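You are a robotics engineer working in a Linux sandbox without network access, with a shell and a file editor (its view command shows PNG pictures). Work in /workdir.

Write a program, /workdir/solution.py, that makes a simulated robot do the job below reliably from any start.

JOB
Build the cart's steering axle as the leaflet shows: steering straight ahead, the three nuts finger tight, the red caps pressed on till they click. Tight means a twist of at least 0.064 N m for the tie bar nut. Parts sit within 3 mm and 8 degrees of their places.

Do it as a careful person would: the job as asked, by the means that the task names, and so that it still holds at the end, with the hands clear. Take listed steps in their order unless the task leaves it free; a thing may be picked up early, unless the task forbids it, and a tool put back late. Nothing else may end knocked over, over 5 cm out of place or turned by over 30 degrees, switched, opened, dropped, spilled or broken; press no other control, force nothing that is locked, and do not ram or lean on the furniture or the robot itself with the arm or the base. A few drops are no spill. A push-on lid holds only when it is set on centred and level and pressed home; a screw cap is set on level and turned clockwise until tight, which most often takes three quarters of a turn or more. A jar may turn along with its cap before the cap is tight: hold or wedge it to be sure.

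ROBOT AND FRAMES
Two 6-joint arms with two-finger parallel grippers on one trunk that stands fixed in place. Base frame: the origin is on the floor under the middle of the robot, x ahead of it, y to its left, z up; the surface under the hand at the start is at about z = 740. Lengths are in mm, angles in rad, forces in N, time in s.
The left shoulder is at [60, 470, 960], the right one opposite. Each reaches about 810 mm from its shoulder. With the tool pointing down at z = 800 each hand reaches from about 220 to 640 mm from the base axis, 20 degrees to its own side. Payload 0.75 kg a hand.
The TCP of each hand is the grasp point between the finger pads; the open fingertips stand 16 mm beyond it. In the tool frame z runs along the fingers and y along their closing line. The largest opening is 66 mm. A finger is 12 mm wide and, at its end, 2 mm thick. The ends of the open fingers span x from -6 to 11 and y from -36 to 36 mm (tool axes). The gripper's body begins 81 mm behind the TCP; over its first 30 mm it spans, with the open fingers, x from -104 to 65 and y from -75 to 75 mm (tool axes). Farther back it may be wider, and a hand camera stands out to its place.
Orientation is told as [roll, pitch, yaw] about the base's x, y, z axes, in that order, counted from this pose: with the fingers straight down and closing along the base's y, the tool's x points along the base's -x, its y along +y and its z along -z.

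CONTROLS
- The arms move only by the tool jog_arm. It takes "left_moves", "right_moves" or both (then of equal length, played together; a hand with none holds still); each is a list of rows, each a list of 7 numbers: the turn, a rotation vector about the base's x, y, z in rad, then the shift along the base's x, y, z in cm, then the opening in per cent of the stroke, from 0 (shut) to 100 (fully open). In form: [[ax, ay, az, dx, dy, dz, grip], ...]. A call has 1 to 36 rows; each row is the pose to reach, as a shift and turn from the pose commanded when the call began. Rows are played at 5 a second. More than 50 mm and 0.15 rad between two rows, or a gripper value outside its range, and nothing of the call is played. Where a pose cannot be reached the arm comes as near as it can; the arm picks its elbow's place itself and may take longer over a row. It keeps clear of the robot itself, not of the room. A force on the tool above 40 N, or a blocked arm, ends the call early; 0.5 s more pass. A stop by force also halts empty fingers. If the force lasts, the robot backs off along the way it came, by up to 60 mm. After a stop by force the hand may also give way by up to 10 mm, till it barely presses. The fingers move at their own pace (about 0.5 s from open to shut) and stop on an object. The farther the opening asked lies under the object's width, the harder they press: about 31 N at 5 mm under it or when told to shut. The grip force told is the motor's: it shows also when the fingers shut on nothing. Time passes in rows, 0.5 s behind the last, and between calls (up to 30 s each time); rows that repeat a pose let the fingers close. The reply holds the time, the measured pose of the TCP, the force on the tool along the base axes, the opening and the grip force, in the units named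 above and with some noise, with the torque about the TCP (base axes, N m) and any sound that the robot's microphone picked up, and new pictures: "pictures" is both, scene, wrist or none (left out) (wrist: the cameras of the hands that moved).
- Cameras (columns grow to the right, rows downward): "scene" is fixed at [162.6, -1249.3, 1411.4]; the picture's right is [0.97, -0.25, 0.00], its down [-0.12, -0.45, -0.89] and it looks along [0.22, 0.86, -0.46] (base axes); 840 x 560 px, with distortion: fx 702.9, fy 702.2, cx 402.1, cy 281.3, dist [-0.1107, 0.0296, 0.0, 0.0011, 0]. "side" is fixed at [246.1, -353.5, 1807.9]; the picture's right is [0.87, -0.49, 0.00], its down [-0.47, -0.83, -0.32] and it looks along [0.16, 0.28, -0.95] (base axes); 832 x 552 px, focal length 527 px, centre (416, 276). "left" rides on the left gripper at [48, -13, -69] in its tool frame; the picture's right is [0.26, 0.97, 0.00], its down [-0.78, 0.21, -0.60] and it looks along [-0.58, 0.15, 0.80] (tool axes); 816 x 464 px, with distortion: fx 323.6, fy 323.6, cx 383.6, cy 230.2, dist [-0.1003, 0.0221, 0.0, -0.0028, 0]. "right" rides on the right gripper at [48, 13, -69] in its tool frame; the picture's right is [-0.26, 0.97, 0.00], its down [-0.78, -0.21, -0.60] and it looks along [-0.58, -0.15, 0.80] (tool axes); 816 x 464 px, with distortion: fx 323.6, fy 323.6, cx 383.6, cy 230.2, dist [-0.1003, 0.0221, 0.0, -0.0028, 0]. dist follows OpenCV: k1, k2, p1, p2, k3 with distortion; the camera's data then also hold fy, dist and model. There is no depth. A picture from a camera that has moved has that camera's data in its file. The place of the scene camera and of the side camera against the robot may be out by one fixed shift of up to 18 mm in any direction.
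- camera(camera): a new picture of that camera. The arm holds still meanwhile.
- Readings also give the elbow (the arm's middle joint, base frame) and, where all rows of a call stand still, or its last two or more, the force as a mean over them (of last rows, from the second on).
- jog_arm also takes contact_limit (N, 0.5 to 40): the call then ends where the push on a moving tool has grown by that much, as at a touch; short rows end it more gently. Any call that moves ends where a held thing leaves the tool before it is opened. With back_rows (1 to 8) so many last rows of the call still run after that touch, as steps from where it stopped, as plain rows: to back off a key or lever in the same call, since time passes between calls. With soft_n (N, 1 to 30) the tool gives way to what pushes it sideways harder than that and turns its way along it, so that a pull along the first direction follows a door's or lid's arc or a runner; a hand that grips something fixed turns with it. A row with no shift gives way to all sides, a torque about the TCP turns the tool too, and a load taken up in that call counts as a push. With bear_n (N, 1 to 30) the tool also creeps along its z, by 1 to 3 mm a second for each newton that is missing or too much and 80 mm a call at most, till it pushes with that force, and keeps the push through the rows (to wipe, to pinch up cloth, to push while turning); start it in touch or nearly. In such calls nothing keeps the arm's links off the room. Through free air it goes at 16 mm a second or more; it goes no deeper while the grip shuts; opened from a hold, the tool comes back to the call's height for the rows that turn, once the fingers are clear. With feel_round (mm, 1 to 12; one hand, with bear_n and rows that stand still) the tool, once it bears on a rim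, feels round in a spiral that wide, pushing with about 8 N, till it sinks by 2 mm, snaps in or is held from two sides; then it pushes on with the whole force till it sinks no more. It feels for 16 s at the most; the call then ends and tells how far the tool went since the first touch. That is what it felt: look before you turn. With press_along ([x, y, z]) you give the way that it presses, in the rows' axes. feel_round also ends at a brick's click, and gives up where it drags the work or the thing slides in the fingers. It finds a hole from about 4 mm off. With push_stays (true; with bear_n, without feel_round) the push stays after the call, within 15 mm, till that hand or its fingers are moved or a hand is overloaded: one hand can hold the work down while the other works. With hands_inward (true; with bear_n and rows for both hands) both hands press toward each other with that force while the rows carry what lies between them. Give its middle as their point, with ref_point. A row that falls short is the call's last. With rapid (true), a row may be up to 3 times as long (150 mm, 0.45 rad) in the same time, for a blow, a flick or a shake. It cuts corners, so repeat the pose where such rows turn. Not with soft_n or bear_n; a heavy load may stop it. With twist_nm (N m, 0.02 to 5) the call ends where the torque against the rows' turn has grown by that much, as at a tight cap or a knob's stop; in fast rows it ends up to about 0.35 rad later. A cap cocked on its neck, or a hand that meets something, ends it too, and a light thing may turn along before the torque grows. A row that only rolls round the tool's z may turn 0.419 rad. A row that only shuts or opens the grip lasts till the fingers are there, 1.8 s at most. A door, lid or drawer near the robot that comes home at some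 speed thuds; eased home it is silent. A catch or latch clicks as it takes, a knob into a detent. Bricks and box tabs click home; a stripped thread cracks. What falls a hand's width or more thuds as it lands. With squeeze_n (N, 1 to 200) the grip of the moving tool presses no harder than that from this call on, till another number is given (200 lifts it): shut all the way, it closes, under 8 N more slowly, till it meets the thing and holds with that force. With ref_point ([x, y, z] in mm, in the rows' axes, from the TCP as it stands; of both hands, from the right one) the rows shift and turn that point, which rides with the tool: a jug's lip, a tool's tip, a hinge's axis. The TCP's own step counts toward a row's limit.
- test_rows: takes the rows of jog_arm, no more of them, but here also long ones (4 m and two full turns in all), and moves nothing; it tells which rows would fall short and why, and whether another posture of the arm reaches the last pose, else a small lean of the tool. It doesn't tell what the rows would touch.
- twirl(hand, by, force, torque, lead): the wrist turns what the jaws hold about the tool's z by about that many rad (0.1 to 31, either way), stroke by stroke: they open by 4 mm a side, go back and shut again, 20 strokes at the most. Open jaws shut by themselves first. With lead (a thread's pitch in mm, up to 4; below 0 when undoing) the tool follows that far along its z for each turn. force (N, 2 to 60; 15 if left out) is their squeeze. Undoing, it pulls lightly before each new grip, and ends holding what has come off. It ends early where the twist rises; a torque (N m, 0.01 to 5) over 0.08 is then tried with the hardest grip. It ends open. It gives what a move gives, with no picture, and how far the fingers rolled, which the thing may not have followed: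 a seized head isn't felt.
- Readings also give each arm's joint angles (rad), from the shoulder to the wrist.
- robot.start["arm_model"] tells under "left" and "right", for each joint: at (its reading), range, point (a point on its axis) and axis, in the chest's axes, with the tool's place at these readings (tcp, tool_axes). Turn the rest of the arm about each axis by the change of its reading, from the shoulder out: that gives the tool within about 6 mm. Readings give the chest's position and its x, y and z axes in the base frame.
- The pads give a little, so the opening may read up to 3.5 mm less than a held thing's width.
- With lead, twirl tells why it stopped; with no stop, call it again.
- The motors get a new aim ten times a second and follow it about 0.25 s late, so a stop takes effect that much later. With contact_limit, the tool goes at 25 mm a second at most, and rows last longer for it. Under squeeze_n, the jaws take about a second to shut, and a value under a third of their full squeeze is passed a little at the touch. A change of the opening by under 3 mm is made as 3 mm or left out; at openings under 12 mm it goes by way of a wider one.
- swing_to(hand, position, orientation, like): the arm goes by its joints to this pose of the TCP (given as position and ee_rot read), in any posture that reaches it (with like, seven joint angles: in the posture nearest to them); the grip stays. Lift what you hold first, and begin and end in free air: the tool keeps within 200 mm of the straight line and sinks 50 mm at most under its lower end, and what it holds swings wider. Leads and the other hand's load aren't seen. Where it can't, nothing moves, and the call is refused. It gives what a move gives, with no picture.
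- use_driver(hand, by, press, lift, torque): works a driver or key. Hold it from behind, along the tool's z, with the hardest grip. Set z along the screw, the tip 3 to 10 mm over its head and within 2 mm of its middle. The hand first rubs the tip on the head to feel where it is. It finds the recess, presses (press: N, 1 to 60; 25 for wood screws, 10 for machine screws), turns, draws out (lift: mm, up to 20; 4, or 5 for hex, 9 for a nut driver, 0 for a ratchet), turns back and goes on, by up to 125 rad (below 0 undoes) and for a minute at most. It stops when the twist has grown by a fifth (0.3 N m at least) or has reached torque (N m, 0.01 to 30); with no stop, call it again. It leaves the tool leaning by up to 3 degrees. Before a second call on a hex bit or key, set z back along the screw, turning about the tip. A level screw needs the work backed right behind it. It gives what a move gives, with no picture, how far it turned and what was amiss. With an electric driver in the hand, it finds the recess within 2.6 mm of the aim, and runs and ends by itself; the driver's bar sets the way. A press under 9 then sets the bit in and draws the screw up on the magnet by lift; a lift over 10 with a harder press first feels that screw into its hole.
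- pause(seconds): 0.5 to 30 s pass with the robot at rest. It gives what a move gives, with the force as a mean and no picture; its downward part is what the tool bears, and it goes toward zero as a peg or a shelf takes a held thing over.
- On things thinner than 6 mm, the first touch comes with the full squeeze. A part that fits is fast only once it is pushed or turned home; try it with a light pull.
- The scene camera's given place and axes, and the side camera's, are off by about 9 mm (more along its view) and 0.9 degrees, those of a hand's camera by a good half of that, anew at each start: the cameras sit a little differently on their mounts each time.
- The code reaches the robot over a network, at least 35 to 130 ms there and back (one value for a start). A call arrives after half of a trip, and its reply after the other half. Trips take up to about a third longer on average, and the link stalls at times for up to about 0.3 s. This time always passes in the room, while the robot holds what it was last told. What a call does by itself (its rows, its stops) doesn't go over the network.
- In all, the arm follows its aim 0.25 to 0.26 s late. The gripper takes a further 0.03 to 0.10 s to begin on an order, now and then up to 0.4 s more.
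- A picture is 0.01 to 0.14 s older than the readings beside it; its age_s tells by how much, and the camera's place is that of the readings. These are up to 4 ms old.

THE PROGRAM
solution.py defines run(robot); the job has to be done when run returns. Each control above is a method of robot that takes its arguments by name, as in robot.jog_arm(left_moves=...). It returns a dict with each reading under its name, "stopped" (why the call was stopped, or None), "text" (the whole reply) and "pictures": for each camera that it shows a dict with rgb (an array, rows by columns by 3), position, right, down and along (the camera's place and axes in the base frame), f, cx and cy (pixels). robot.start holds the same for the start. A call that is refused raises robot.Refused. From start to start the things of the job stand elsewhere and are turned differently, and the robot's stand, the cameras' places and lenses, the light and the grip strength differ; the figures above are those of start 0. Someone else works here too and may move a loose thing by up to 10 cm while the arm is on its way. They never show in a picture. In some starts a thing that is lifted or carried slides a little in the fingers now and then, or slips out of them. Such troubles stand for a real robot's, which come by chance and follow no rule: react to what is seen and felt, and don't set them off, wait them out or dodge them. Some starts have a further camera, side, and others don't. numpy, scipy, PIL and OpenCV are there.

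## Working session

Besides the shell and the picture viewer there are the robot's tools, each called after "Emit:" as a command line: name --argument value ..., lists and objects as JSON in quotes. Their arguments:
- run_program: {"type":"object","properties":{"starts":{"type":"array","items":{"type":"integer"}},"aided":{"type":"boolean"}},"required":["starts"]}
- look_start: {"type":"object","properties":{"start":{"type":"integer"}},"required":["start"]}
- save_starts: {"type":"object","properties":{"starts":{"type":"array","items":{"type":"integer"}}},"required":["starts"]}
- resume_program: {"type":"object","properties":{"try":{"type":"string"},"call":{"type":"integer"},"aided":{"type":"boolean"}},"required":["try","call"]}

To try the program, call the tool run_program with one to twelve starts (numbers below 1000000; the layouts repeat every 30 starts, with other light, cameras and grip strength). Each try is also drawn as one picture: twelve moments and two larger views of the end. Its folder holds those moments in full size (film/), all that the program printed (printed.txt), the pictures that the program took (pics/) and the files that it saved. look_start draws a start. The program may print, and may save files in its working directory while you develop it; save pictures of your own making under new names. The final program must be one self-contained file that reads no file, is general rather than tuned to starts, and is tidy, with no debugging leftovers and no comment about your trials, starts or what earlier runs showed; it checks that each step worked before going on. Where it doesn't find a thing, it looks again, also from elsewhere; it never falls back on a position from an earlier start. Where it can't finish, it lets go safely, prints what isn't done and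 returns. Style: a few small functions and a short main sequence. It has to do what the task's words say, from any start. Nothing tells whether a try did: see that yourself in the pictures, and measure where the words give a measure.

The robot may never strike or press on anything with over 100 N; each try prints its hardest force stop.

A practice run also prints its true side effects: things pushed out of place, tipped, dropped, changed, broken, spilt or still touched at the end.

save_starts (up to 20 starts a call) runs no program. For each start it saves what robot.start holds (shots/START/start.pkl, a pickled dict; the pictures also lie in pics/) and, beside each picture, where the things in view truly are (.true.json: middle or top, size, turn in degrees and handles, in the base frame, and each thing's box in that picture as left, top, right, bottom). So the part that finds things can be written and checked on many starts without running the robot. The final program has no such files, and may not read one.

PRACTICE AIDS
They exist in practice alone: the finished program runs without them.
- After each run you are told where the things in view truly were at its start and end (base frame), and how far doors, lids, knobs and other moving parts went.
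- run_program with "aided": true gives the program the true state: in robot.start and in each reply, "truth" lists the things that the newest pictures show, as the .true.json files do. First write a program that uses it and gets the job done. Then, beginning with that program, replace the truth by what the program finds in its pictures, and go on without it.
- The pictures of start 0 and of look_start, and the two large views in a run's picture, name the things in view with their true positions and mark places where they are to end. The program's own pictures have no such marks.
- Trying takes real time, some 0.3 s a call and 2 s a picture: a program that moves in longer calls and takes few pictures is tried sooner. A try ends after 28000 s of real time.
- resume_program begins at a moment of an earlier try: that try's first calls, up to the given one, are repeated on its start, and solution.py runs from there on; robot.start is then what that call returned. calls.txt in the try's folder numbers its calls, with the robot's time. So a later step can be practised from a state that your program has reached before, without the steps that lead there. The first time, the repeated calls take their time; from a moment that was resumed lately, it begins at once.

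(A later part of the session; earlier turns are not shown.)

```bash
cd /workdir; cat src/c_* src/d_* src/e_*
```

```text
# ---------------------------------------------------------------- pictures

class View:
    """A hand camera's picture, with the camera's pose and the fingers that stand in it."""

    def __init__(self, picture, q, opening, mount):
        self.rgb, self.q, self.opening, self.mount = picture['rgb'], q, opening, mount
        self.camera, self.tool, self.fingers, self.gain = None, None, [], None
        self.focal = np.array([picture['f'], picture.get('fy', picture['f'])])
        self.centre = np.array([picture['cx'], picture['cy']]) - 0.5
        self.dist = np.array(picture.get('dist', np.zeros(5)), float)
        self.smooth = cv2.GaussianBlur(self.rgb, (0, 0), 0.9)

    @property
    def eye(self):
        return self.camera[:3, 3]

    def flat(self, points, camera=None):
        """Undistorted picture coordinates of points."""
        seen = carry(inverse(self.camera if camera is None else camera), points)
        return seen[..., :2] / np.maximum(seen[..., 2:], 1.0)

    def distort(self, flat):
        k1, k2, p1, p2, k3 = self.dist
        x, y = flat[..., 0], flat[..., 1]
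        r = np.minimum(x * x + y * y, 3.5)
        gain = 1 + r * (k1 + r * (k2 + r * k3))
        bent = np.stack([x * gain + 2 * p1 * x * y + p2 * (r + 2 * x * x),
                         y * gain + 2 * p2 * x * y + p1 * (r + 2 * y * y)], -1)
        return bent * self.focal + self.centre

    def pixels(self, points):
        return self.distort(self.flat(points))

    def inside(self, pixels, margin=2):
        return ((pixels >= margin) & (pixels <= np.array(self.rgb.shape[1::-1]) - 1 - margin)).all(-1)

    def aims_near(self, place):
        return angle_between(place - self.eye, self.tool[:3, :3] @ (-0.25, 0, 0.96)) < 0.45

    def rays(self, flat):
        return unit(np.c_[flat, np.ones(len(flat))] @ self.camera[:3, :3].T)

    def linear(self):
        return (8000 * cv2.GaussianBlur((self.rgb * self.balance() / 200) ** 1.6, (0, 0), 0.7)).clip(0, 65535).astype('u2')

    def signal(self, colour, pixels):
        """At a grid of pixels, a value that falls at the outline of things of this colour."""
        return SIGNALS[colour][0](*self.sample(self.linear, pixels).transpose(2, 0, 1) / 8000)

    def colours(self, pixels):
        """The balanced red, green and blue at a grid of pixels."""
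        return (self.sample(self.smooth, pixels) * self.balance()).transpose(2, 0, 1)

    def balance(self):
        """The gains that give the wood its usual colour."""
        if self.gain is None:
            flat = np.mgrid[-1.2:1.3:0.06, -0.7:0.7:0.05].reshape(2, -1).T
            flat = flat[self.inside(self.distort(flat))]
            met = cast(self.eye, self.rays(flat), [(JIG[:2], np.eye(4))] + self.fingers)[1]
            wood = 'board' if (met == 'board').sum() > 60 else 'table'
            u, v = self.distort(flat[met == wood]).astype(int).T
            colours = self.rgb[v, u].astype('f4')
            lit = colours[colours[:, 1] >= np.median(colours[:, 1])] if len(colours) > 30 else [WOOD_COLOURS[wood]]
            self.gain = (WOOD_COLOURS[wood] / np.maximum(np.median(lit, 0), 20)).astype('f4')
        return self.gain

    def edges(self, solids, T, scene, reach):
        """Looks for a body's silhouette within so many pixels of where it is expected.

        Gives the visible silhouette points in the body's frame, their normals and the edges' places
        in undistorted coordinates, and whether an edge was found.
        """
        eye = carry(inverse(T), self.eye)
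        outlines = [solid.outline(eye) for solid in solids]
        own, tangents = (np.vstack([outline[i] for outline in outlines]) for i in (0, 1))
        colours = np.repeat([solid.colour for solid in solids], [len(outline[0]) for outline in outlines])
        points, pixel = carry(T, own), 1 / self.focal[0]
        flat = self.flat(points)
        along = unit(self.flat(carry(T, own + 0.1 * tangents)) - flat)
        normals = np.c_[-along[:, 1], along[:, 0]]
        keep = self.inside(self.distort(flat), 4) & np.isin(colours, [*SIGNALS, *GLOSSY]) & (norm(flat, axis=1) < 1.8)
        own, points, flat, along, normals, colours = (a[keep] for a in (own, points, flat, along, normals, colours))
        probes = np.vstack([flat + normals * pixel * d for d in (-0.3, 1.0, 3.0)])
        far, met = (a.reshape(3, -1) for a in cast(self.eye, self.rays(probes), scene + self.fingers))
        distance = norm(points - self.eye, axis=1)
        keep = (far[0] > distance - np.where(np.isin(colours, GLOSSY), 1.7, 4)) & (met[0] == colours) & (far[1:] > distance - 12).all(0)
        colours = np.array([signal_for(colour, set(behind)) for colour, *behind in zip(colours, *met[1:])], 'U8')
        keep &= colours != ''
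        own, flat, along, normals, colours = (a[keep] for a in (own, flat, along, normals, colours))
        steps = np.arange(-reach - 1.5, reach + 1.6, 0.5)
        offset, found = np.zeros(len(own)), np.zeros(len(own), bool)
        for colour in set(colours):
            rows = np.flatnonzero(colours == colour)
            line = flat[rows, None] + normals[rows, None] * steps[:, None] * pixel
            profile = np.mean([self.signal(colour, self.distort(line + along[rows, None] * d * pixel)) for d in (-1, 0, 1)], 0)
            offset[rows], found[rows] = steepest_fall(profile, steps, reach)
        return own, normals, flat + normals * offset[:, None] * pixel, found

    @staticmethod
    def sample(image, pixels):
        u, v = pixels.astype('f4').transpose(2, 0, 1)
        return cv2.remap(image, u, v, cv2.INTER_LINEAR, borderMode=cv2.BORDER_REPLICATE)

    def misses(self, edges, T, camera=None):
        """How many pixels the found edges lie from the body's outline at this pose."""
        own, normals, places, found = edges
        return ((self.flat(carry(T, own), camera) - places) * normals).sum(1)[found] * self.focal[0]


def signal_for(colour, backgrounds):
    """The name of the signal that shows the outline of a colour against these backgrounds, if there is one."""
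    return next((name for name in [colour] + ['any'] * (colour in GLOSSY) if name in SIGNALS and backgrounds <= SIGNALS[name][1]), '')


def steepest_fall(profiles, steps, reach):
    """Where each profile falls most steeply, with a liking for the middle, and whether that is an edge."""
    fall, at = profiles[:, :-4] - profiles[:, 4:], steps[2:-2]
    rows = np.arange(len(fall))
    peaks = (fall[:, 1:-1] >= fall[:, :-2]) & (fall[:, 1:-1] > fall[:, 2:])
    best = 1 + (fall[:, 1:-1] * peaks / (1 + (at[1:-1] / reach) ** 2)).argmax(1)
    a, b, c = (fall[rows, best + i] for i in (-1, 0, 1))
    fine = np.clip(0.5 * (a - c) / np.minimum(a - 2 * b + c, -1e-6), -1, 1)
    return at[best] + 0.5 * fine, peaks[rows, best - 1] & (b > 1)


def solve(misses, start, mean, spread, scale, rounds=3):
    """Robust least squares on pixel misses, with a Gaussian prior. Gives the values and their covariance."""
    values, steps = np.array(start, float), np.diag(np.minimum(spread, 1.0) * 0.01)
    base = misses(values)
    slope = np.array([(misses(values + step) - base) / step.sum() for step in steps]).reshape(len(values), -1).T
    for _ in range(rounds):
        miss = base + slope @ (values - start)
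        weight = 1 / (1 + (miss / scale) ** 2) ** 2 / max(scale, 1.0) ** 2 / 2
        covariance = np.linalg.inv(slope.T @ (slope * weight[:, None]) + np.diag(spread ** -2.0))
        values = values - covariance @ (slope.T @ (weight * miss) + (values - mean) / spread ** 2)
    return values, covariance

# ---------------------------------------------------------------- the arms

UPPER_ARM, FOREARM, HAND = 305.94, 300.0, 200.0
LOWEST = np.array([-2.9, -1.2, 0.45, -1.9, 0.35, -2.9])
HIGHEST = np.array([2.9, 1.39, 2.7, 1.9, 2.1, 2.9])
FRICTION = np.array([1.5, 12.0, 5.5, 2.0, 2.5, 1.5]) / 1000
SAG = np.array([0, 12.0, 5.0, 0, 5.0, 0]) / 1000
STROKE, EMPTY = 66.0, 0.8


def forward(q):
    """The tool's pose from the shoulder at one set of joint angles, or at many."""
    waist, lift, bend, twist, pitch, roll = q.T[..., None]
    upper = turn(Z * waist) @ turn(Y * lift)
    forearm = upper @ turn(Y * bend)
    tool = forearm @ turn(Z * twist) @ turn(Y * pitch) @ turn(Z * roll)
    return pose(upper[..., 2] * UPPER_ARM + forearm[..., 2] * FOREARM + tool[..., 2] * HAND, tool)


def backward(T):
    """The joint angles for one tool pose from the shoulder, or for many."""
    x, y, z = np.moveaxis(T[..., :3, 3] - HAND * T[..., :3, 2], -1, 0)
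    waist = np.arctan2(y, x)
    bend = np.arccos(np.clip((x * x + y * y + z * z - UPPER_ARM ** 2 - FOREARM ** 2) / (2 * UPPER_ARM * FOREARM), -1, 0.93))
    lift = np.arctan2(np.hypot(x, y), z) - np.arctan2(FOREARM * np.sin(bend), UPPER_ARM + FOREARM * np.cos(bend))
    forearm = Rotation.from_euler('ZY', np.stack([waist, lift + bend], -1).reshape(-1, 2)).as_matrix()
    M = np.swapaxes(forearm, -1, -2).reshape(T[..., :3, :3].shape) @ T[..., :3, :3]
    return np.stack([waist, lift, bend, np.arctan2(M[..., 1, 2], M[..., 0, 2]), np.arccos(np.clip(M[..., 2, 2], -1, 1)),
                     np.arctan2(M[..., 2, 1], -M[..., 2, 0])], -1)


def gap(T, goal):
    """The shift and the turn from a pose to a goal."""
    return np.r_[goal[:3, 3] - T[:3, 3], turn_of(goal[:3, :3] @ T[:3, :3].T)]


def hand_points(width):
    """Points on the outside of a hand that is this far open, in the tool's frame."""
    return np.vstack([BODY_SKIN] + [(FINGER_SKIN + Y * width / 2) * (1, side, 1) for side in FINGERS])


def clears_deck(q):
    """Whether the hand keeps off the deck on which the arms stand."""
    points = carry(forward(q), hand_points(50))
    return ((points[..., 0] > 125) | (points[..., 2] > -104)).all(-1)


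class Arm:
    """An arm with its camera. Its errors are the shoulder's place and the offsets of joints, fingers and camera."""

    def __init__(self, robot, hand):
        self.robot, self.hand, self.side = robot, hand, 1 if hand == 'left' else -1
        self.mounted = np.add(robot.start['chest position'], robot.start['arm_model'][hand]['point'][1])
        self.errors = np.r_[self.mounted - (430, 0, 752), np.zeros(15)]
        self.width, self.slack, self.lead, self.parked = STROKE, np.zeros(6), -SAG, False
        self.load, self.held, self.clicked, self.aims, self.shunned = None, None, False, [], []
        self.read(robot.start)
        self.mount = self.look().mount
        self.anchor()

    def read(self, reply):
        self.reply, self.opening = reply, reply[self.hand + '_opening']
        self.clicked |= any(sound in str(reply.get('heard')) for sound in ('snap', 'click'))
        rotation = Rotation.from_euler('xyz', reply[self.hand + '_ee_rot']).as_matrix() @ DOWN
        self.told = pose(reply[self.hand + '_position'], rotation)
        self.q = backward(shifted(self.told, -self.mounted))

    def anchor(self):
        """Commands the pose in which the arm stands as a whole, so that the rows that follow count from it exactly."""
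        self.command = self.q + self.lead + FRICTION * self.slack
        T = shifted(forward(self.command), self.mounted)
        orientation = Rotation.from_matrix(T[:3, :3] @ DOWN).as_euler('xyz')
        with contextlib.suppress(self.robot.Refused):
            self.read(self.robot.swing_to(hand=self.hand, position=T[:3, 3].tolist(), orientation=orientation.tolist(),
                                          like=self.reply[self.hand + '_joint angles']))

    @property
    def shoulder(self):
        return self.errors[:3]

    @property
    def push(self):
        """The upward force on the tool."""
        return self.reply[self.hand + '_force'][2]

    @property
    def touches(self):
        return abs(self.push) > 4.5

    @property
    def carried(self):
        return self.tool() @ self.held

    def holds(self, width):
        return width - 4 < self.opening < width + 3

    def tool(self, q=None, errors=None):
        """The tool's true pose."""
        errors = self.errors if errors is None else errors
        return shifted(forward((self.q if q is None else q) + errors[3:9]), errors[:3]) @ pose(errors[9:12])

    def joints(self, T):
        """The readings at which the tool truly has this pose."""
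        return backward(pose(-self.shoulder) @ T @ pose(-self.errors[9:12])) - self.errors[3:9]

    def reaches(self, T):
        q = self.joints(T)
        return ((q > LOWEST) & (q < HIGHEST)).all(-1) & clears_deck(q)

    def dislike(self, tools):
        """How much these poses resemble those of attempts that have failed."""
        return sum(np.exp(-norm((tools - T)[:, :2, 3] / 30, axis=1) ** 2 - norm((tools - T)[:, :3, :3] / 0.45, axis=(1, 2)) ** 2)
                   for T in self.shunned)

    def slope(self, held):
        """How a held frame shifts and turns with each joint."""
        now = self.tool() @ held
        return np.array([gap(now, self.tool(self.q + step) @ held) for step in np.eye(6) * 1e-4]).T * 1e4

    def camera(self, view, errors=None):
        errors = self.errors if errors is None else errors
        return self.tool(view.q, errors) @ view.mount @ nudge(errors[12:])

    def place_view(self, view):
        view.camera, view.tool = self.camera(view), self.tool(view.q)
        view.fingers = [(FINGERS[side], view.tool @ pose(Y * side * view.opening / 2)) for side in FINGERS]

    def hand_points(self, width=None):
        """Points on the outside of the hand and of what it holds, in the tool's frame."""
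        points = hand_points(self.width if width is None else width)
        return points if self.load is None else np.vstack([points, carry(self.held, self.load.kind.skin)])

    def look(self):
        """The picture of the last reply, or else a new one."""
        if self.hand not in self.reply['pictures']:
            self.play([self.command], pictures='wrist')
        picture = self.reply['pictures'][self.hand]
        axes = Rotation.from_matrix(np.array([picture['right'], picture['down'], picture['along']]).T).as_matrix()
        view = View(picture, self.q, self.opening, inverse(self.told) @ pose(picture['position'], axes))
        self.place_view(view)
        return view

    def play(self, commands, **options):
        """Plays joint commands as rows."""
        start = forward(self.command)
        return self.send([gap(start, forward(command)) for command in commands], commands[-1], **options)

    def roll(self, by, shift=0 * Z, step=0.4, **options):
        """Rolls the hand round its own axis, while it creeps by a shift."""
        start, shares = forward(self.command), np.linspace(0, 1, int(max(abs(by) / step, norm(shift) / 1.8)) + 2)[1:]
        end, self.slack[5] = shifted(start @ pose(rotation=turn(Z * by)), shift), np.sign(by)
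        return self.send(np.outer(shares, np.r_[shift, by * start[:3, 2]]), backward(end), **options)

    def send(self, steps, command, **options):
        """Plays shifts and turns that end at a joint command. Tells whether nothing stopped them."""
        rows = [[*step[3:], *step[:3] / 10, 100 * self.width / STROKE] for step in steps]
        self.read(self.robot.jog_arm(**{self.hand + '_moves': np.array(rows).tolist()}, **options))
        self.command, self.parked = command, False
        whole = not self.reply['stopped'] and not any('out of reach' in key for key in self.reply)
        if not whole:
            self.anchor()
        return whole

    def follow(self, path, picture=False, touch=False):
        """Moves through joint readings. The commands lead by the friction, and by the sag as it was last seen in free air."""
        commands, last = [self.command], self.q
        for q in path:
            self.slack, last = np.clip(self.slack + (q - last) / 0.001, -1, 1), q
            command = q + self.lead + FRICTION * self.slack
            poses = forward(np.linspace(commands[-1], command, 7))
            steps = 6 * np.array([gap(a, b) for a, b in zip(poses, poses[1:])])
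            count = int(max(norm(steps[:, :3], axis=1).max() / 45, norm(steps[:, 3:], axis=1).max() / 0.135)) + 1
            commands += list(np.linspace(commands[-1], command, count + 1)[1:])
        commands = commands[1:]
        while len(commands) > 22:
            if not self.play(commands[:22]):
                return False
            commands = commands[22:]
        whole = self.play(commands + commands[-1:], **({'pictures': 'wrist'} if picture else {}))
        if not touch and not self.touches:
            self.lead = self.command - self.q - FRICTION * self.slack
        return whole

    def line(self, start, goal, step):
        """Joint readings along a straight line."""
        way = gap(start, goal)
        shares = np.linspace(0, 1, int(max(norm(way[:3]) / step, norm(way[3:]) / 0.1)) + 2)[1:]
        return [self.joints(pose(start[:3, 3] + way[:3] * s, turn(way[3:] * s) @ start[:3, :3])) for s in shares]

    def slide(self, goal, step=10.0, **options):
        return self.follow(self.line(self.tool(), goal, step), **options)

    def trim(self, goal, held=np.eye(4), tolerance=0.6, tries=3):
        """Brings a held frame over its goal by small moves, mostly of the wrist, which has little friction."""
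        weights, costs = np.diag([10, 10, 2, 60, 60, 200.0]), np.diag([40, 400, 400, 40, 40, 40.0])
        for _ in range(tries):
            miss = gap(self.tool() @ held, goal)
            if norm(miss[:2]) < tolerance and abs(miss[2]) < 1.5 and abs(miss[5]) < tolerance / 60 or self.push > 4.5 and miss[2] < 0:
                break
            slope = weights @ self.slope(held)
            step = np.linalg.solve(slope.T @ slope + costs ** 2, slope.T @ weights @ miss)
            self.follow([self.q + 0.85 * step])

    def bear(self, force):
        """Bears straight down on what the hand touches."""
        self.play([self.command] * 12, bear_n=force, press_along=[0, 0, -1])

    def rise(self, height, **options):
        return self.slide(shifted(self.tool(), Z * height), **options)

    def grip(self, width, **options):
        self.width = float(np.clip(width, 0, STROKE))
        self.play([self.command] * 4, **options)

# ---------------------------------------------------------------- finding the jig and the arms' errors

ERROR_SPREAD = np.array([30, 30, 10] + [0.06] + [0.04] * 5 + [0.6] * 3 + [5] * 3 + [0.008] * 3)


def find_beam(view):
    """Where the beam's dark shape lies in a picture: how well it matches, and its pose."""
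    cell, half = 3.0, 110
    ground = (np.mgrid[-half:half + 1, -half:half + 1] * cell).reshape(2, -1).T
    points = np.c_[ground, np.full(len(ground), 12.0)]
    pixels = view.pixels(points)
    seen = view.inside(pixels) & np.isinf(cast(view.eye, unit(points - view.eye), view.fingers)[0])
    dark = TESTS['black'](*view.colours(pixels.reshape(2 * half + 1, -1, 2))) > 0
    image, best = ((dark - 0.1) * seen.reshape(dark.shape)).astype('f4'), (0, None)
    for yaw in np.arange(-0.3, 0.31, 0.04):
        ahead, y = ((np.mgrid[-66:67, -70:71] * cell).transpose(1, 2, 0) @ turn(Z * yaw)[:2, :2]).transpose(2, 0, 1)
        x, y = abs(ahead), abs(y)
        tube, tabs = (x < 13) & (y < 165), (x > 15) & (x < 50) & (abs(y - 85) < 16)
        around = (x < 60) & (y < 195) & ((x > 25) | (y > 180)) & ((x > 54) | (abs(y - 85) > 26))
        bar = (abs(ahead - 152) < 25) & (y < 150)
        shape = (tube + 2.0 * tabs - 0.5 * around + 0.4 * bar).astype('f4')
        scores = cv2.filter2D(image, -1, shape, borderType=cv2.BORDER_CONSTANT) / shape.clip(0).sum()
        if scores.max() > best[0]:
            best = scores.max(), pose((*ground[scores.argmax()], 0), turn(Z * yaw))
    return best


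def fit_errors(arm, views, prior, reaches):
    """Fits the arm's errors to the edges of the jig and of its own fingers. Gives the share that fits in each view."""
    for reach in reaches:
        found = []
        for view in views:
            arm.place_view(view)
            scene = [(JIG, np.eye(4))]
            view_reach = reach if view is views[-1] or reach < 4 else 4
            found.append((view.edges(JIG, np.eye(4), scene, view_reach),
                          [view.edges(solids[:1], T, scene, 1.5 * view_reach) for solids, T in view.fingers]))

        def misses(errors):
            parts = []
            for view, (jig, tips) in zip(views, found):
                camera, tool = arm.camera(view, errors), arm.tool(view.q, errors)
                parts.append(view.misses(jig, np.eye(4), camera))
                parts += [0.4 * view.misses(tip, tool @ pose(Y * side * view.opening / 2), camera) for side, tip in zip(FINGERS, tips)]
            return np.concatenate(parts)
        arm.errors = solve(misses, arm.errors, prior, ERROR_SPREAD, max(reach / 3, 0.6), 5)[0]
    for view in views:
        arm.place_view(view)
    return np.array([(abs(view.misses(jig, np.eye(4))) < 1.2).sum() / max(len(jig[0]), 50) for view, (jig, _) in zip(views, found)])
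```

```bash
cd /workdir; cat src/f_*
```

```text
# ---------------------------------------------------------------- finding the parts

class Part:
    def __init__(self, kind, T):
        self.kind, self.pose, self.seat, self.fast = kind, T, None, False

    @property
    def middle(self):
        return carry(self.pose, self.kind.middle)

    @property
    def tilt(self):
        return angle_between(self.pose[:3, 2], Z)


def disc(radius):
    return cv2.getStructuringElement(cv2.MORPH_ELLIPSE, (2 * max(1, round(radius)) + 1,) * 2)


class Relief:
    """The height of a scene over a grid."""
    CELL, CORNER, SHAPE = 1.5, np.array([-260.0, -760.0]), (500, 1014)

    def __init__(self, scene, base=None):
        self.heights = np.full(self.SHAPE, TABLE_TOP, 'f4') if base is None else base.heights.copy()
        self.grown = {0: self.heights}
        for solids, T in scene:
            for solid in solids:
                cells = self.cells(carry(T, solid.corners))
                region = tuple(slice(low, high + 1) for low, high in zip(cells.min(1), cells.max(1)))
                ground = np.mgrid[region].reshape(2, -1).T * self.CELL + self.CORNER
                eye = np.r_[ground.mean(0), 1e5]
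                rays = unit(np.c_[ground, np.zeros(len(ground))] - eye)
                tops = eye[2] + rays[:, 2] * cast(eye, rays, [([solid], T)])[0]
                self.heights[region] = np.maximum(self.heights[region], tops.reshape(self.heights[region].shape))

    def cells(self, points):
        cells = ((points[..., :2] - self.CORNER) / self.CELL).round().astype(int)
        return np.moveaxis(cells.clip(0, np.array(self.SHAPE) - 1), -1, 0)

    def under(self, points, margin=0):
        """The greatest height within a margin of each point."""
        if margin not in self.grown:
            self.grown[margin] = cv2.dilate(self.heights, disc(margin / self.CELL))
        return self.grown[margin][tuple(self.cells(points))]

    def clearance(self, points, margin=0):
        return (points[..., 2] - self.under(points, margin)).min(-1)


JIG_RELIEF = Relief([(JIG[1:], np.eye(4))])
SCREEN = np.mgrid[-1.5:1.6:0.024, -0.8:0.8:0.024].transpose(1, 2, 0)


class Patch:
    """The piece of a picture round a place, as evidence for colours: 1 for, -1 against, 0 if explained or hidden."""
    SIZE = 101

    def __init__(self, view, middle, radius, scene):
        self.eye, self.distance, self.scale = view.eye, norm(middle - view.eye), (self.SIZE - 1) / 2 / radius
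        self.axes = righting(view.eye - middle)
        grid = (np.mgrid[:self.SIZE, :self.SIZE].reshape(2, -1).T - self.SIZE // 2) / self.scale
        points = middle + grid @ self.axes[:2]
        far, met = cast(view.eye, unit(points - view.eye), scene + view.fingers)
        self.far, self.met = (a.reshape(self.SIZE, -1) for a in (far, met))
        pixels = view.pixels(points).reshape(self.SIZE, -1, 2)
        self.inside = view.inside(pixels) & (norm(view.flat(points), axis=1) < 1.8).reshape(self.SIZE, -1)
        self.stretch = norm(points - view.eye, axis=1).reshape(self.SIZE, -1) / self.distance
        self.channels, self.images, self.wood = view.colours(pixels), {}, np.isin(self.met, list(WOOD_COLOURS))
        around = self.channels[:, self.wood & self.inside & (self.channels[0] > 50)]
        self.hue = np.median(around / around[0], 1) if around.shape[1] > 1000 else None

    def judged(self, colour):
        """The channels as a colour's test needs them: evened for glare and shade on the wood round about, which it may resemble."""
        if self.hue is None or colour not in WOOD_HUES:
            return self.channels
        channels = self.channels * (WOOD_HUES[colour] / self.hue).clip(0.8, 1.35)[:, None, None]
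        mirrored = (colour in ('white', 'rim')) & ndimage.binary_erosion(self.wood, iterations=3)
        return channels * np.where(mirrored, (90 / channels[0].clip(20)).clip(1), 1)

    def evidence(self, colour):
        if colour not in self.images:
            image = TESTS[colour](*self.judged(colour)).clip(-1, 1)
            alike = np.isin(self.met, [colour, 'paper', 'hand', 'mirror', ''] + LOOKALIKES.get(colour, []))
            image = np.where(cv2.dilate(alike.astype('u1'), disc(1.5 * self.scale)), image.clip(None, 0), image)
            closed = cv2.morphologyEx((image > 0).astype('u1'), cv2.MORPH_CLOSE, disc(self.scale * (6 if colour == 'brass' else 1)))
            image = np.where(ndimage.binary_fill_holes(closed), image.clip(0.7), image)
            self.images[colour] = cv2.GaussianBlur(image.astype('f4'), (0, 0), 0.8)
        return self.images[colour]

    def project(self, points):
        """The cells that points fall on, and whether they can be seen."""
        local = (points - self.eye) @ self.axes.T
        cells = (local[..., :2] * (self.distance * self.scale / (-local[..., 2:]).clip(1)) + self.SIZE / 2).astype(int)
        within = ((cells >= 0) & (cells < self.SIZE)).all(-1)
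        cells = tuple(np.moveaxis(cells.clip(0, self.SIZE - 1), -1, 0))
        return cells, within & self.inside[cells] & (self.far[cells] > self.stretch[cells] * -local[..., 2] - 8)

    def vote(self, colour, points, areas):
        """The evidence over the area that each set of surface patches covers, and that area."""
        cells, seen = self.project(points)
        covered = (areas @ self.axes[2]).clip(0)
        if colour in ('white', 'rim'):
            covered *= (unit(areas)[..., 2] * 2 + (0.7 if colour == 'white' else -0.3)).clip(0, 1)
        return (self.evidence(colour)[cells] * seen * covered).sum(-1), (covered * np.where(seen, 1, 0.3)).sum(-1)


def agreement(kind, poses, patches):
    """For each pose, the area over which the pictures agree with a part's colours less that where they do not, and its area."""
    total = np.zeros((2, len(poses)))
    for colour, points, areas in kind.marks:
        points, areas = carry(poses, points), areas @ np.swapaxes(poses[:, :3, :3], 1, 2)
        total += np.sum([patch.vote(colour, points, areas) for patch in patches], 0)
    return total


def posed(kind, middles, rotations):
    return pose(middles - rotations @ kind.middle, rotations)


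def rested(kind, poses, relief):
    return shifted(poses, -relief.clearance(carry(poses, kind.skin))[..., None] * Z)


def search(kind, guess, spread, tilts, patches, relief):
    """The pose near a guessed middle, at rest with about one of these tilts, that agrees best with the pictures."""
    random, count = np.random.default_rng(0), 500 if kind.turns > 1 else 2500
    first, last = random.uniform(-np.pi, np.pi, (2, count)) * (0.07 if kind is LEAFLET else 1)
    rotations = Rotation.from_euler('ZYZ', np.c_[first, random.choice(tilts, count), last]).as_matrix()
    poses = rested(kind, posed(kind, guess + random.normal(0, spread / 2, (count, 3)), rotations), relief)
    shift, angle, free = spread / 3, 0.35, Z if len(tilts) == 1 else 1
    for _ in range(9):
        overlap, area = agreement(kind, poses, patches)
        afloat = abs(relief.clearance(carry(poses, kind.skin)))
        best = poses[np.argsort(0.025 * afloat.clip(0, 8) * area.mean() - overlap)[:20]]
        shift, angle, children = shift * 0.7, angle * 0.72, best[(random.random(200) ** 2 * 20).astype(int)]
        middles = carry(children, [kind.middle])[:, 0] + random.normal(0, shift, (200, 3)) * (1, 1, 0.5)
        children = posed(kind, middles, turn(random.normal(0, angle, (200, 3)) * free) @ children[:, :3, :3])
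        floating = 0 if len(tilts) == 1 else 80
        poses = np.concatenate([best, children[:floating], rested(kind, children[floating:], relief)])
    return best[0]


def fit_edges(bodies, views, scene, spread, reaches):
    """Fits the values that place some bodies to their edges. Gives the values and the share of the edges that fits."""
    values = np.zeros(len(spread))
    for reach in reaches:
        placed = bodies(values)
        edges = [(view, rank, view.edges(*body, scene + placed, reach)) for view in views for rank, body in enumerate(placed)]

        def misses(values):
            placed = bodies(values)
            return np.concatenate([view.misses(found, placed[rank][1]) for view, rank, found in edges])
        values = solve(misses, values, 0, np.maximum(spread, 1e-4), max(reach / 3, 0.6), 5)[0]
    return values, np.exp(-misses(values) ** 2).sum() / max(sum(len(found[0]) for *_, found in edges), 12)


def refine(kind, T, views, scene, spread, reaches, frame=None):
    """Fits a part's pose, free by a spread of shifts and turns in a frame. Gives it and the share of its edges that fits."""
    frame = pose(carry(T, kind.middle)) if frame is None else frame
    own = inverse(frame) @ T
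    change, share = fit_edges(lambda six: [(kind.solids, frame @ nudge(six) @ own)], views, scene, spread, reaches)
    return frame @ nudge(change) @ own, share


def flipped(kind, T):
    return T @ pose(Z * kind.height, turn(X * np.pi))


def hollowness(T, views):
    """How much darker the middle of a cap's lower face looks than its rim, in the views that show that face."""
    values = []
    for view in views:
        if unit(T[:3, 3] - view.eye) @ T[:3, 2] > 0.25:
            rings = np.array([np.c_[circle(0, 0, radius), np.zeros(32)] for radius in (4.5, 8.6)])
            inner, outer = view.colours(view.pixels(carry(T, rings)))[0]
            values.append(1 - np.percentile(inner, 25) / max(np.median(outer), 1))
    return values


def shows_nylon(T, views):
    """Whether a nut's top face has a ring that is greener than the brass inside and outside of it."""
    offsets, best = np.mgrid[-1.5:1.6:0.3, -1.5:1.6:0.3, 0:1].reshape(3, -1, 1).transpose(1, 2, 0), 0
    rings = np.vstack([np.c_[circle(0, 0, radius, 24), np.full(24, NUT.height)] + offsets for radius in (2.9, 4.3, 5.6)])
    for view in views:
        if unit(view.eye - T[:3, 3]) @ T[:3, 2] > 0.45:
            colours = view.sample(view.rgb, view.pixels(carry(T, rings))) * view.balance() + 3
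            inner, ring, outer = np.split(colours[..., 1] / colours[..., 0], 3)
            best = max(best, np.median(ring - np.maximum(inner, outer), 1).max())
    return best > 0.033


def right_way_round(kind, T, views):
    """Settles which end of a round part is which."""
    other = flipped(kind, T)
    if kind is CAP:
        votes = [value - 0.2 for value in hollowness(T, views)] + [0.2 - value for value in hollowness(other, views)]
        return T if sum(votes) >= 0 else other
    return other if kind.even and T[2, 2] < 0 else T


def squared(kind, T):
    """The same pose of a round part with its y axis level, or of the tie bar with its ends as they are fitted."""
    if kind is TIE_BAR:
        return T @ pose(rotation=turn(Z * np.pi * (T[0, 0] < 0)))
    return T @ pose(rotation=turn(Z * np.arctan2(T[2, 1], T[2, 0] + 1e-6))) if kind.turns > 6 else T


def propped(kind, T, relief):
    """Whether there is something that a part at this pose could lean on."""
    points = carry(T, kind.skin)
    return relief.under(points, 3).max() - relief.under(points).min() > 2 and kind is not TIE_BAR


def locate(kind, guess, spread, views, scene, relief):
    """A part's pose near a guessed middle, how well it agrees with the pictures (up to 1) and how much of them it explains."""
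    patches, found = [Patch(view, guess, kind.radius + 1.5 * spread, scene) for view in views], []
    for tilts in kind.rests + [kind.slants]:
        level = len(tilts) == 1
        T = search(kind, guess, spread, tilts, patches, relief)
        spreads = [3, 3, 0.4, 0, 0, 0.3] if level else [3, 3, 1.5] + [3 / kind.radius] * 3
        T, share = refine(kind, T, views, scene, spreads, (5, 3, 2) if kind.turns > 1 else (12, 6, 3, 2))
        overlap, area = agreement(kind, T[None], patches)[:, 0]
        merit = max(overlap, 0) * (share + 0.3) * (1.1 if level else 1)
        if kind is NUT and T[2, 2] > 0.7:
            merit *= 2 if shows_nylon(T, views) else 0.5
        if level or propped(kind, T, relief):
            found.append((T, max(overlap / max(area, 1), 2 * share - 1 if kind is WASHER else -1), merit))
        if found[0][1] < -0.3:
            break
    T, score, merit = max(found, key=lambda entry: entry[2])
    return squared(kind, right_way_round(kind, T, views)), score, merit


def sightings(colour, height, views, scene):
    """The places, most telling first, where the pictures show a colour that the scene does not explain."""
    heat = np.zeros(np.array(Relief.SHAPE) // 4 + 1)
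    flat = np.mgrid[-1.5:1.6:0.008, -0.8:0.8:0.008].transpose(1, 2, 0)
    for view in views:
        pixels = view.distort(flat)
        shown = flat[(TESTS[colour](*view.colours(pixels)) > 0.3) & view.inside(pixels)]
        rays = view.rays(shown)
        far, keep = cast(view.eye, rays, scene + view.fingers)[0], True
        for aside in circle(0, 0, 0.01, 4):
            keep &= np.isin(cast(view.eye, view.rays(shown + aside), scene + view.fingers)[1], ['board', 'table']) & (far < 480)
        points = view.eye + rays[keep] * (far[keep] + height / rays[keep, 2])[:, None]
        own = np.zeros_like(heat)
        np.add.at(own, tuple(JIG_RELIEF.cells(points) // 4), (far[keep] * 0.008) ** 2)
        heat += np.sqrt(ndimage.gaussian_filter(own, 4 if colour == 'black' else 1.2))
    peaks = np.argwhere((heat == ndimage.maximum_filter(heat, 5)) & (heat > 1))
    places = (peaks[np.argsort(-heat[tuple(peaks.T)])] * 4 + 1.5) * Relief.CELL + Relief.CORNER
    places = places[(places[:, 0] > TABLE_EDGE + 4) & (abs(places[:, 1] + 40) < 600)]
    return np.c_[places, JIG_RELIEF.under(places) + height]


def best_views(views, place, scene, count):
    """The nearest views that show a place, from different sides."""
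    def shows(view):
        around = place + 10 * np.array([Z, X, -X, Y, -Y])
        far = cast(view.eye, unit(around + 6 * Z - view.eye), scene + view.fingers)[0]
        return view.inside(view.pixels(around), 5).all() and (far > norm(place - view.eye) - 30).sum() >= 4
    left, chosen = [view for view in views if shows(view)], []
    while left and len(chosen) < count:
        chosen.append(min(left, key=lambda view: norm(view.eye - place) + sum(
            300 * max(0, 0.5 - angle_between(view.eye - place, other.eye - place)) for other in chosen)))
        left.remove(chosen[-1])
    return chosen


class Bench:
    """The jig and the parts that have been found."""
    WANTED = [(TIE_BAR, 1), (YOKE, 1), (LEFT_KNUCKLE, 1), (RIGHT_KNUCKLE, 1), (DRAWBAR_PIN, 1), (CAP, 3), (SPACER, 3),
              (WASHER, 3), (COLLAR, 3), (NUT, 3)]

    def __init__(self, arms):
        self.arms, self.views, self.beam, self.lost = arms, [], Part(BEAM, np.eye(4)), np.zeros(3)
        self.parts = [Part(LEAFLET, pose((205, -80, 0)))]

    def of(self, kind):
        return [part for part in self.parts if part.kind is kind]

    @property
    def tied(self):
        return any(bar.seat for bar in self.of(TIE_BAR))

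    def loose(self, kind):
        return [part for part in self.of(kind) if not part.seat]

    def occupant(self, kind, seat):
        return next((part for part in self.of(kind) if part.seat and norm(part.pose[:3, 3] - seat.pose[:3, 3]) < 20), None)

    def nearest_arm(self, place):
        return min(self.arms, key=lambda arm: norm(place - arm.shoulder) + 25 * arm.parked)

    def strike_off(self, part):
        self.parts.remove(part)
        self.lost = part.middle * (1, 1, 0)

    def scene(self, *without):
        left_out = [*without] + [arm.load for arm in self.arms]
        return [(JIG, np.eye(4))] + [(part.kind.solids, part.pose) for part in self.parts if part not in left_out]

    def relief(self, *without):
        return Relief(self.scene(*without)[1:], JIG_RELIEF)

    def ground(self, *without):
        """The relief on which loose parts lie, under the axle as well as beside it."""
        return self.relief(*without, *[part for part in self.parts if part.seat])

    def missing(self):
        return [kind for kind, count in self.WANTED if len(self.of(kind)) < count]

    def swing(self, link, angle):
        """Notes a link's angle, and with that the places of what rides on it or is tied to it."""
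        fitted = [part for part in self.parts if part.seat]
        for part in fitted:
            if part is link or (self.tied and link.kind in LINKS and part.kind in LINKS):
                play = 0 if part is link else 0.02
                part.pose = pose(part.pose[:3, 3], turn(Z * np.clip(yaw_of(part.pose), angle - play, angle + play)))
        for part in fitted:
            part.pose = pose(part.seat.pose[:3, 3], part.pose[:3, :3])

    @contextlib.contextmanager
    def swung(self, link, angle):
        """Supposes for a while that a link stands at an angle."""
        poses = [part.pose for part in self.parts]
        self.swing(link, angle)
        yield
        for part, T in zip(self.parts, poses):
            part.pose = T

    def likeliest_angle(self, view, link, sweep):
        """The angle of a link, within a sweep of the last known, at which the axle looks most like a picture."""
        moving = [part for part in self.parts if part.seat and (link in (part, part.seat.host) or self.tied and part.kind not in (COLLAR, CAP))]
        pixels = view.distort(SCREEN)
        shown, channels = view.inside(pixels), view.colours(pixels)
        rays = view.rays(SCREEN[shown])
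        free = np.isinf(cast(view.eye, rays, view.fingers)[0])
        evidence = {colour: TESTS[colour](*channels)[shown][free].clip(-1, 1) for colour in ('black', 'brass', 'blue')}
        evidence |= dict.fromkeys([*WOODS, 'stand', 'white', 'red'], -evidence['black'])
        behind, ground = cast(view.eye, rays[free], [(JIG, np.eye(4))] + [(part.kind.solids, part.pose) for part in self.parts if part not in moving])

        def likeness(angle):
            with self.swung(link, angle):
                far, met = cast(view.eye, rays[free], [(part.kind.solids, part.pose) for part in moving])
            met = np.where(far < behind, met, ground)
            return sum(values[met == colour].sum() for colour, values in evidence.items()) - 40 * abs(angle - now)
        now, count = yaw_of(link.pose), round(sweep / 0.05)
        rough = max(now + 0.05 * np.arange(-count, count + 1), key=likeness)
        return max(rough + np.array([-0.017, 0, 0.017]), key=likeness)

    def track(self, view, host, sweep=0.15):
        """Measures how a host has swung, if it is a link. Gives the shift by which this view sees the whole axle displaced."""
        if host.kind in LINKS:
            self.swing(host, self.likeliest_angle(view, host, sweep))
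        angle = yaw_of(host.pose)

        def bodies(values):
            self.swing(host, angle + values[3])
            return [(part.kind.solids, shifted(part.pose, values[:3])) for part in [self.beam] + self.parts if part.seat or part is self.beam]
        scene = [(JIG[:1], np.eye(4))] + [(part.kind.solids, part.pose) for part in self.parts if not part.seat]
        values, share = fit_edges(bodies, [view], scene, [1, 1, 0.5, 0.05], (10, 5, 3, 2) if host.kind in LINKS else (5, 3, 2))
        self.swing(host, angle + values[3])
        say('track', host.kind.name, round(share, 2), values[:3], round(np.degrees(angle + values[3]), 1))  # dev
        event('track', host.kind, shifted(host.pose, values[:3]), [view], self.parts, self.parts.index(host) if host in self.parts else -1)  # dev
        return values[:3]

    def sight(self, view, seat):
        """A seat's place as a view shows it: by the whole axle, and then by the seat's own stud if it has one."""
        shift = self.track(view, seat.host)
        if seat.on_stud:
            scene = [(JIG, pose(shift))] + [([solid for solid in part.kind.solids if solid is not STUD], shifted(part.pose, shift * bool(part.seat)))
                                            for part in self.parts]
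            own, share = fit_edges(lambda by: [([STUD], shifted(seat.host.pose, shift + by))], [view], scene, [1.2, 1.2, 0.3], (7, 4, 2.5))
            say('stud', own, round(share, 2))  # dev
            event('stud', seat.host.kind, shifted(seat.host.pose, shift + own), [view], self.parts, self.parts.index(seat.host))  # dev
            shift = shift + own
        return seat.pose[:3, 3] + shift

    def identify(self, kinds, place, spread, views):
        """The part of one of these kinds that the views show best at a place, and how well they agree with it."""
        scene, relief = self.scene(), self.ground()
        views = best_views(views, place, scene, 3)
        if len(views) < 2:
            return None, -1
        T, score, _, kind = max(((*locate(kind, place, spread, views, scene, relief), kind) for kind in kinds), key=lambda entry: entry[2])
        say('identify', kind.name, place[:2].round(), carry(T, kind.middle).round(), round(score, 2), round(np.degrees(angle_between(T[:3, 2], Z))))  # dev
        part = Part(kind, T)
        return part, -1 if part.middle[0] < TABLE_EDGE + 5 or Relief(scene[1:2]).under(part.middle, 15) > TABLE_TOP else score

    def admit(self, part):
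        new = part.kind in self.missing() and all(norm(part.middle - other.middle) > 10 for other in self.parts)
        self.parts += [part] * new
        return new

    def find(self, kind, views):
        """Looks in these views for the missing parts of a kind and admits those that are plain. Gives the doubtful ones, the best first."""
        doubtful, spread = [], 40 if kind.turns == 1 else 30 if kind is DRAWBAR_PIN else 12
        places = [(np.add(place, kind.middle), 6) for place in {TIE_BAR: [BAR_REST], WASHER: PEGS}.get(kind, [])]
        if kind in self.missing():
            places += [(place, spread) for place in sightings(kind.colour, 30 if kind is DRAWBAR_PIN else 5, views, self.scene())[:8]]
        for place, spread in places:
            if kind in self.missing():
                rivals = [rival for rival in self.missing() if rival is kind or (rival.colour == kind.colour and spread > 6)]
                part, score = self.identify(rivals, place, spread, views)
                if score > 0.45:
                    self.admit(part)
                elif score > 0.1:
                    doubtful.append((score, part))
        return [part for _, part in sorted(doubtful, key=lambda entry: -entry[0])]

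    def find_leaflet(self):
        guess, scene = LEAFLET.middle + (240, -30, 0), self.scene()[:1]
        views = [best_views(self.views, np.array([225.0, y, 10.0]), scene, 2) for y in (-300, -150, 0, 150, 250)]
        patches = [Patch(view, guess * (1, 1, 0) - 70 * X, 400, scene) for view in dict.fromkeys(sum(views, []))]
        self.of(LEAFLET)[0].pose = search(LEAFLET, guess, 130, [0], patches, Relief([]))
```

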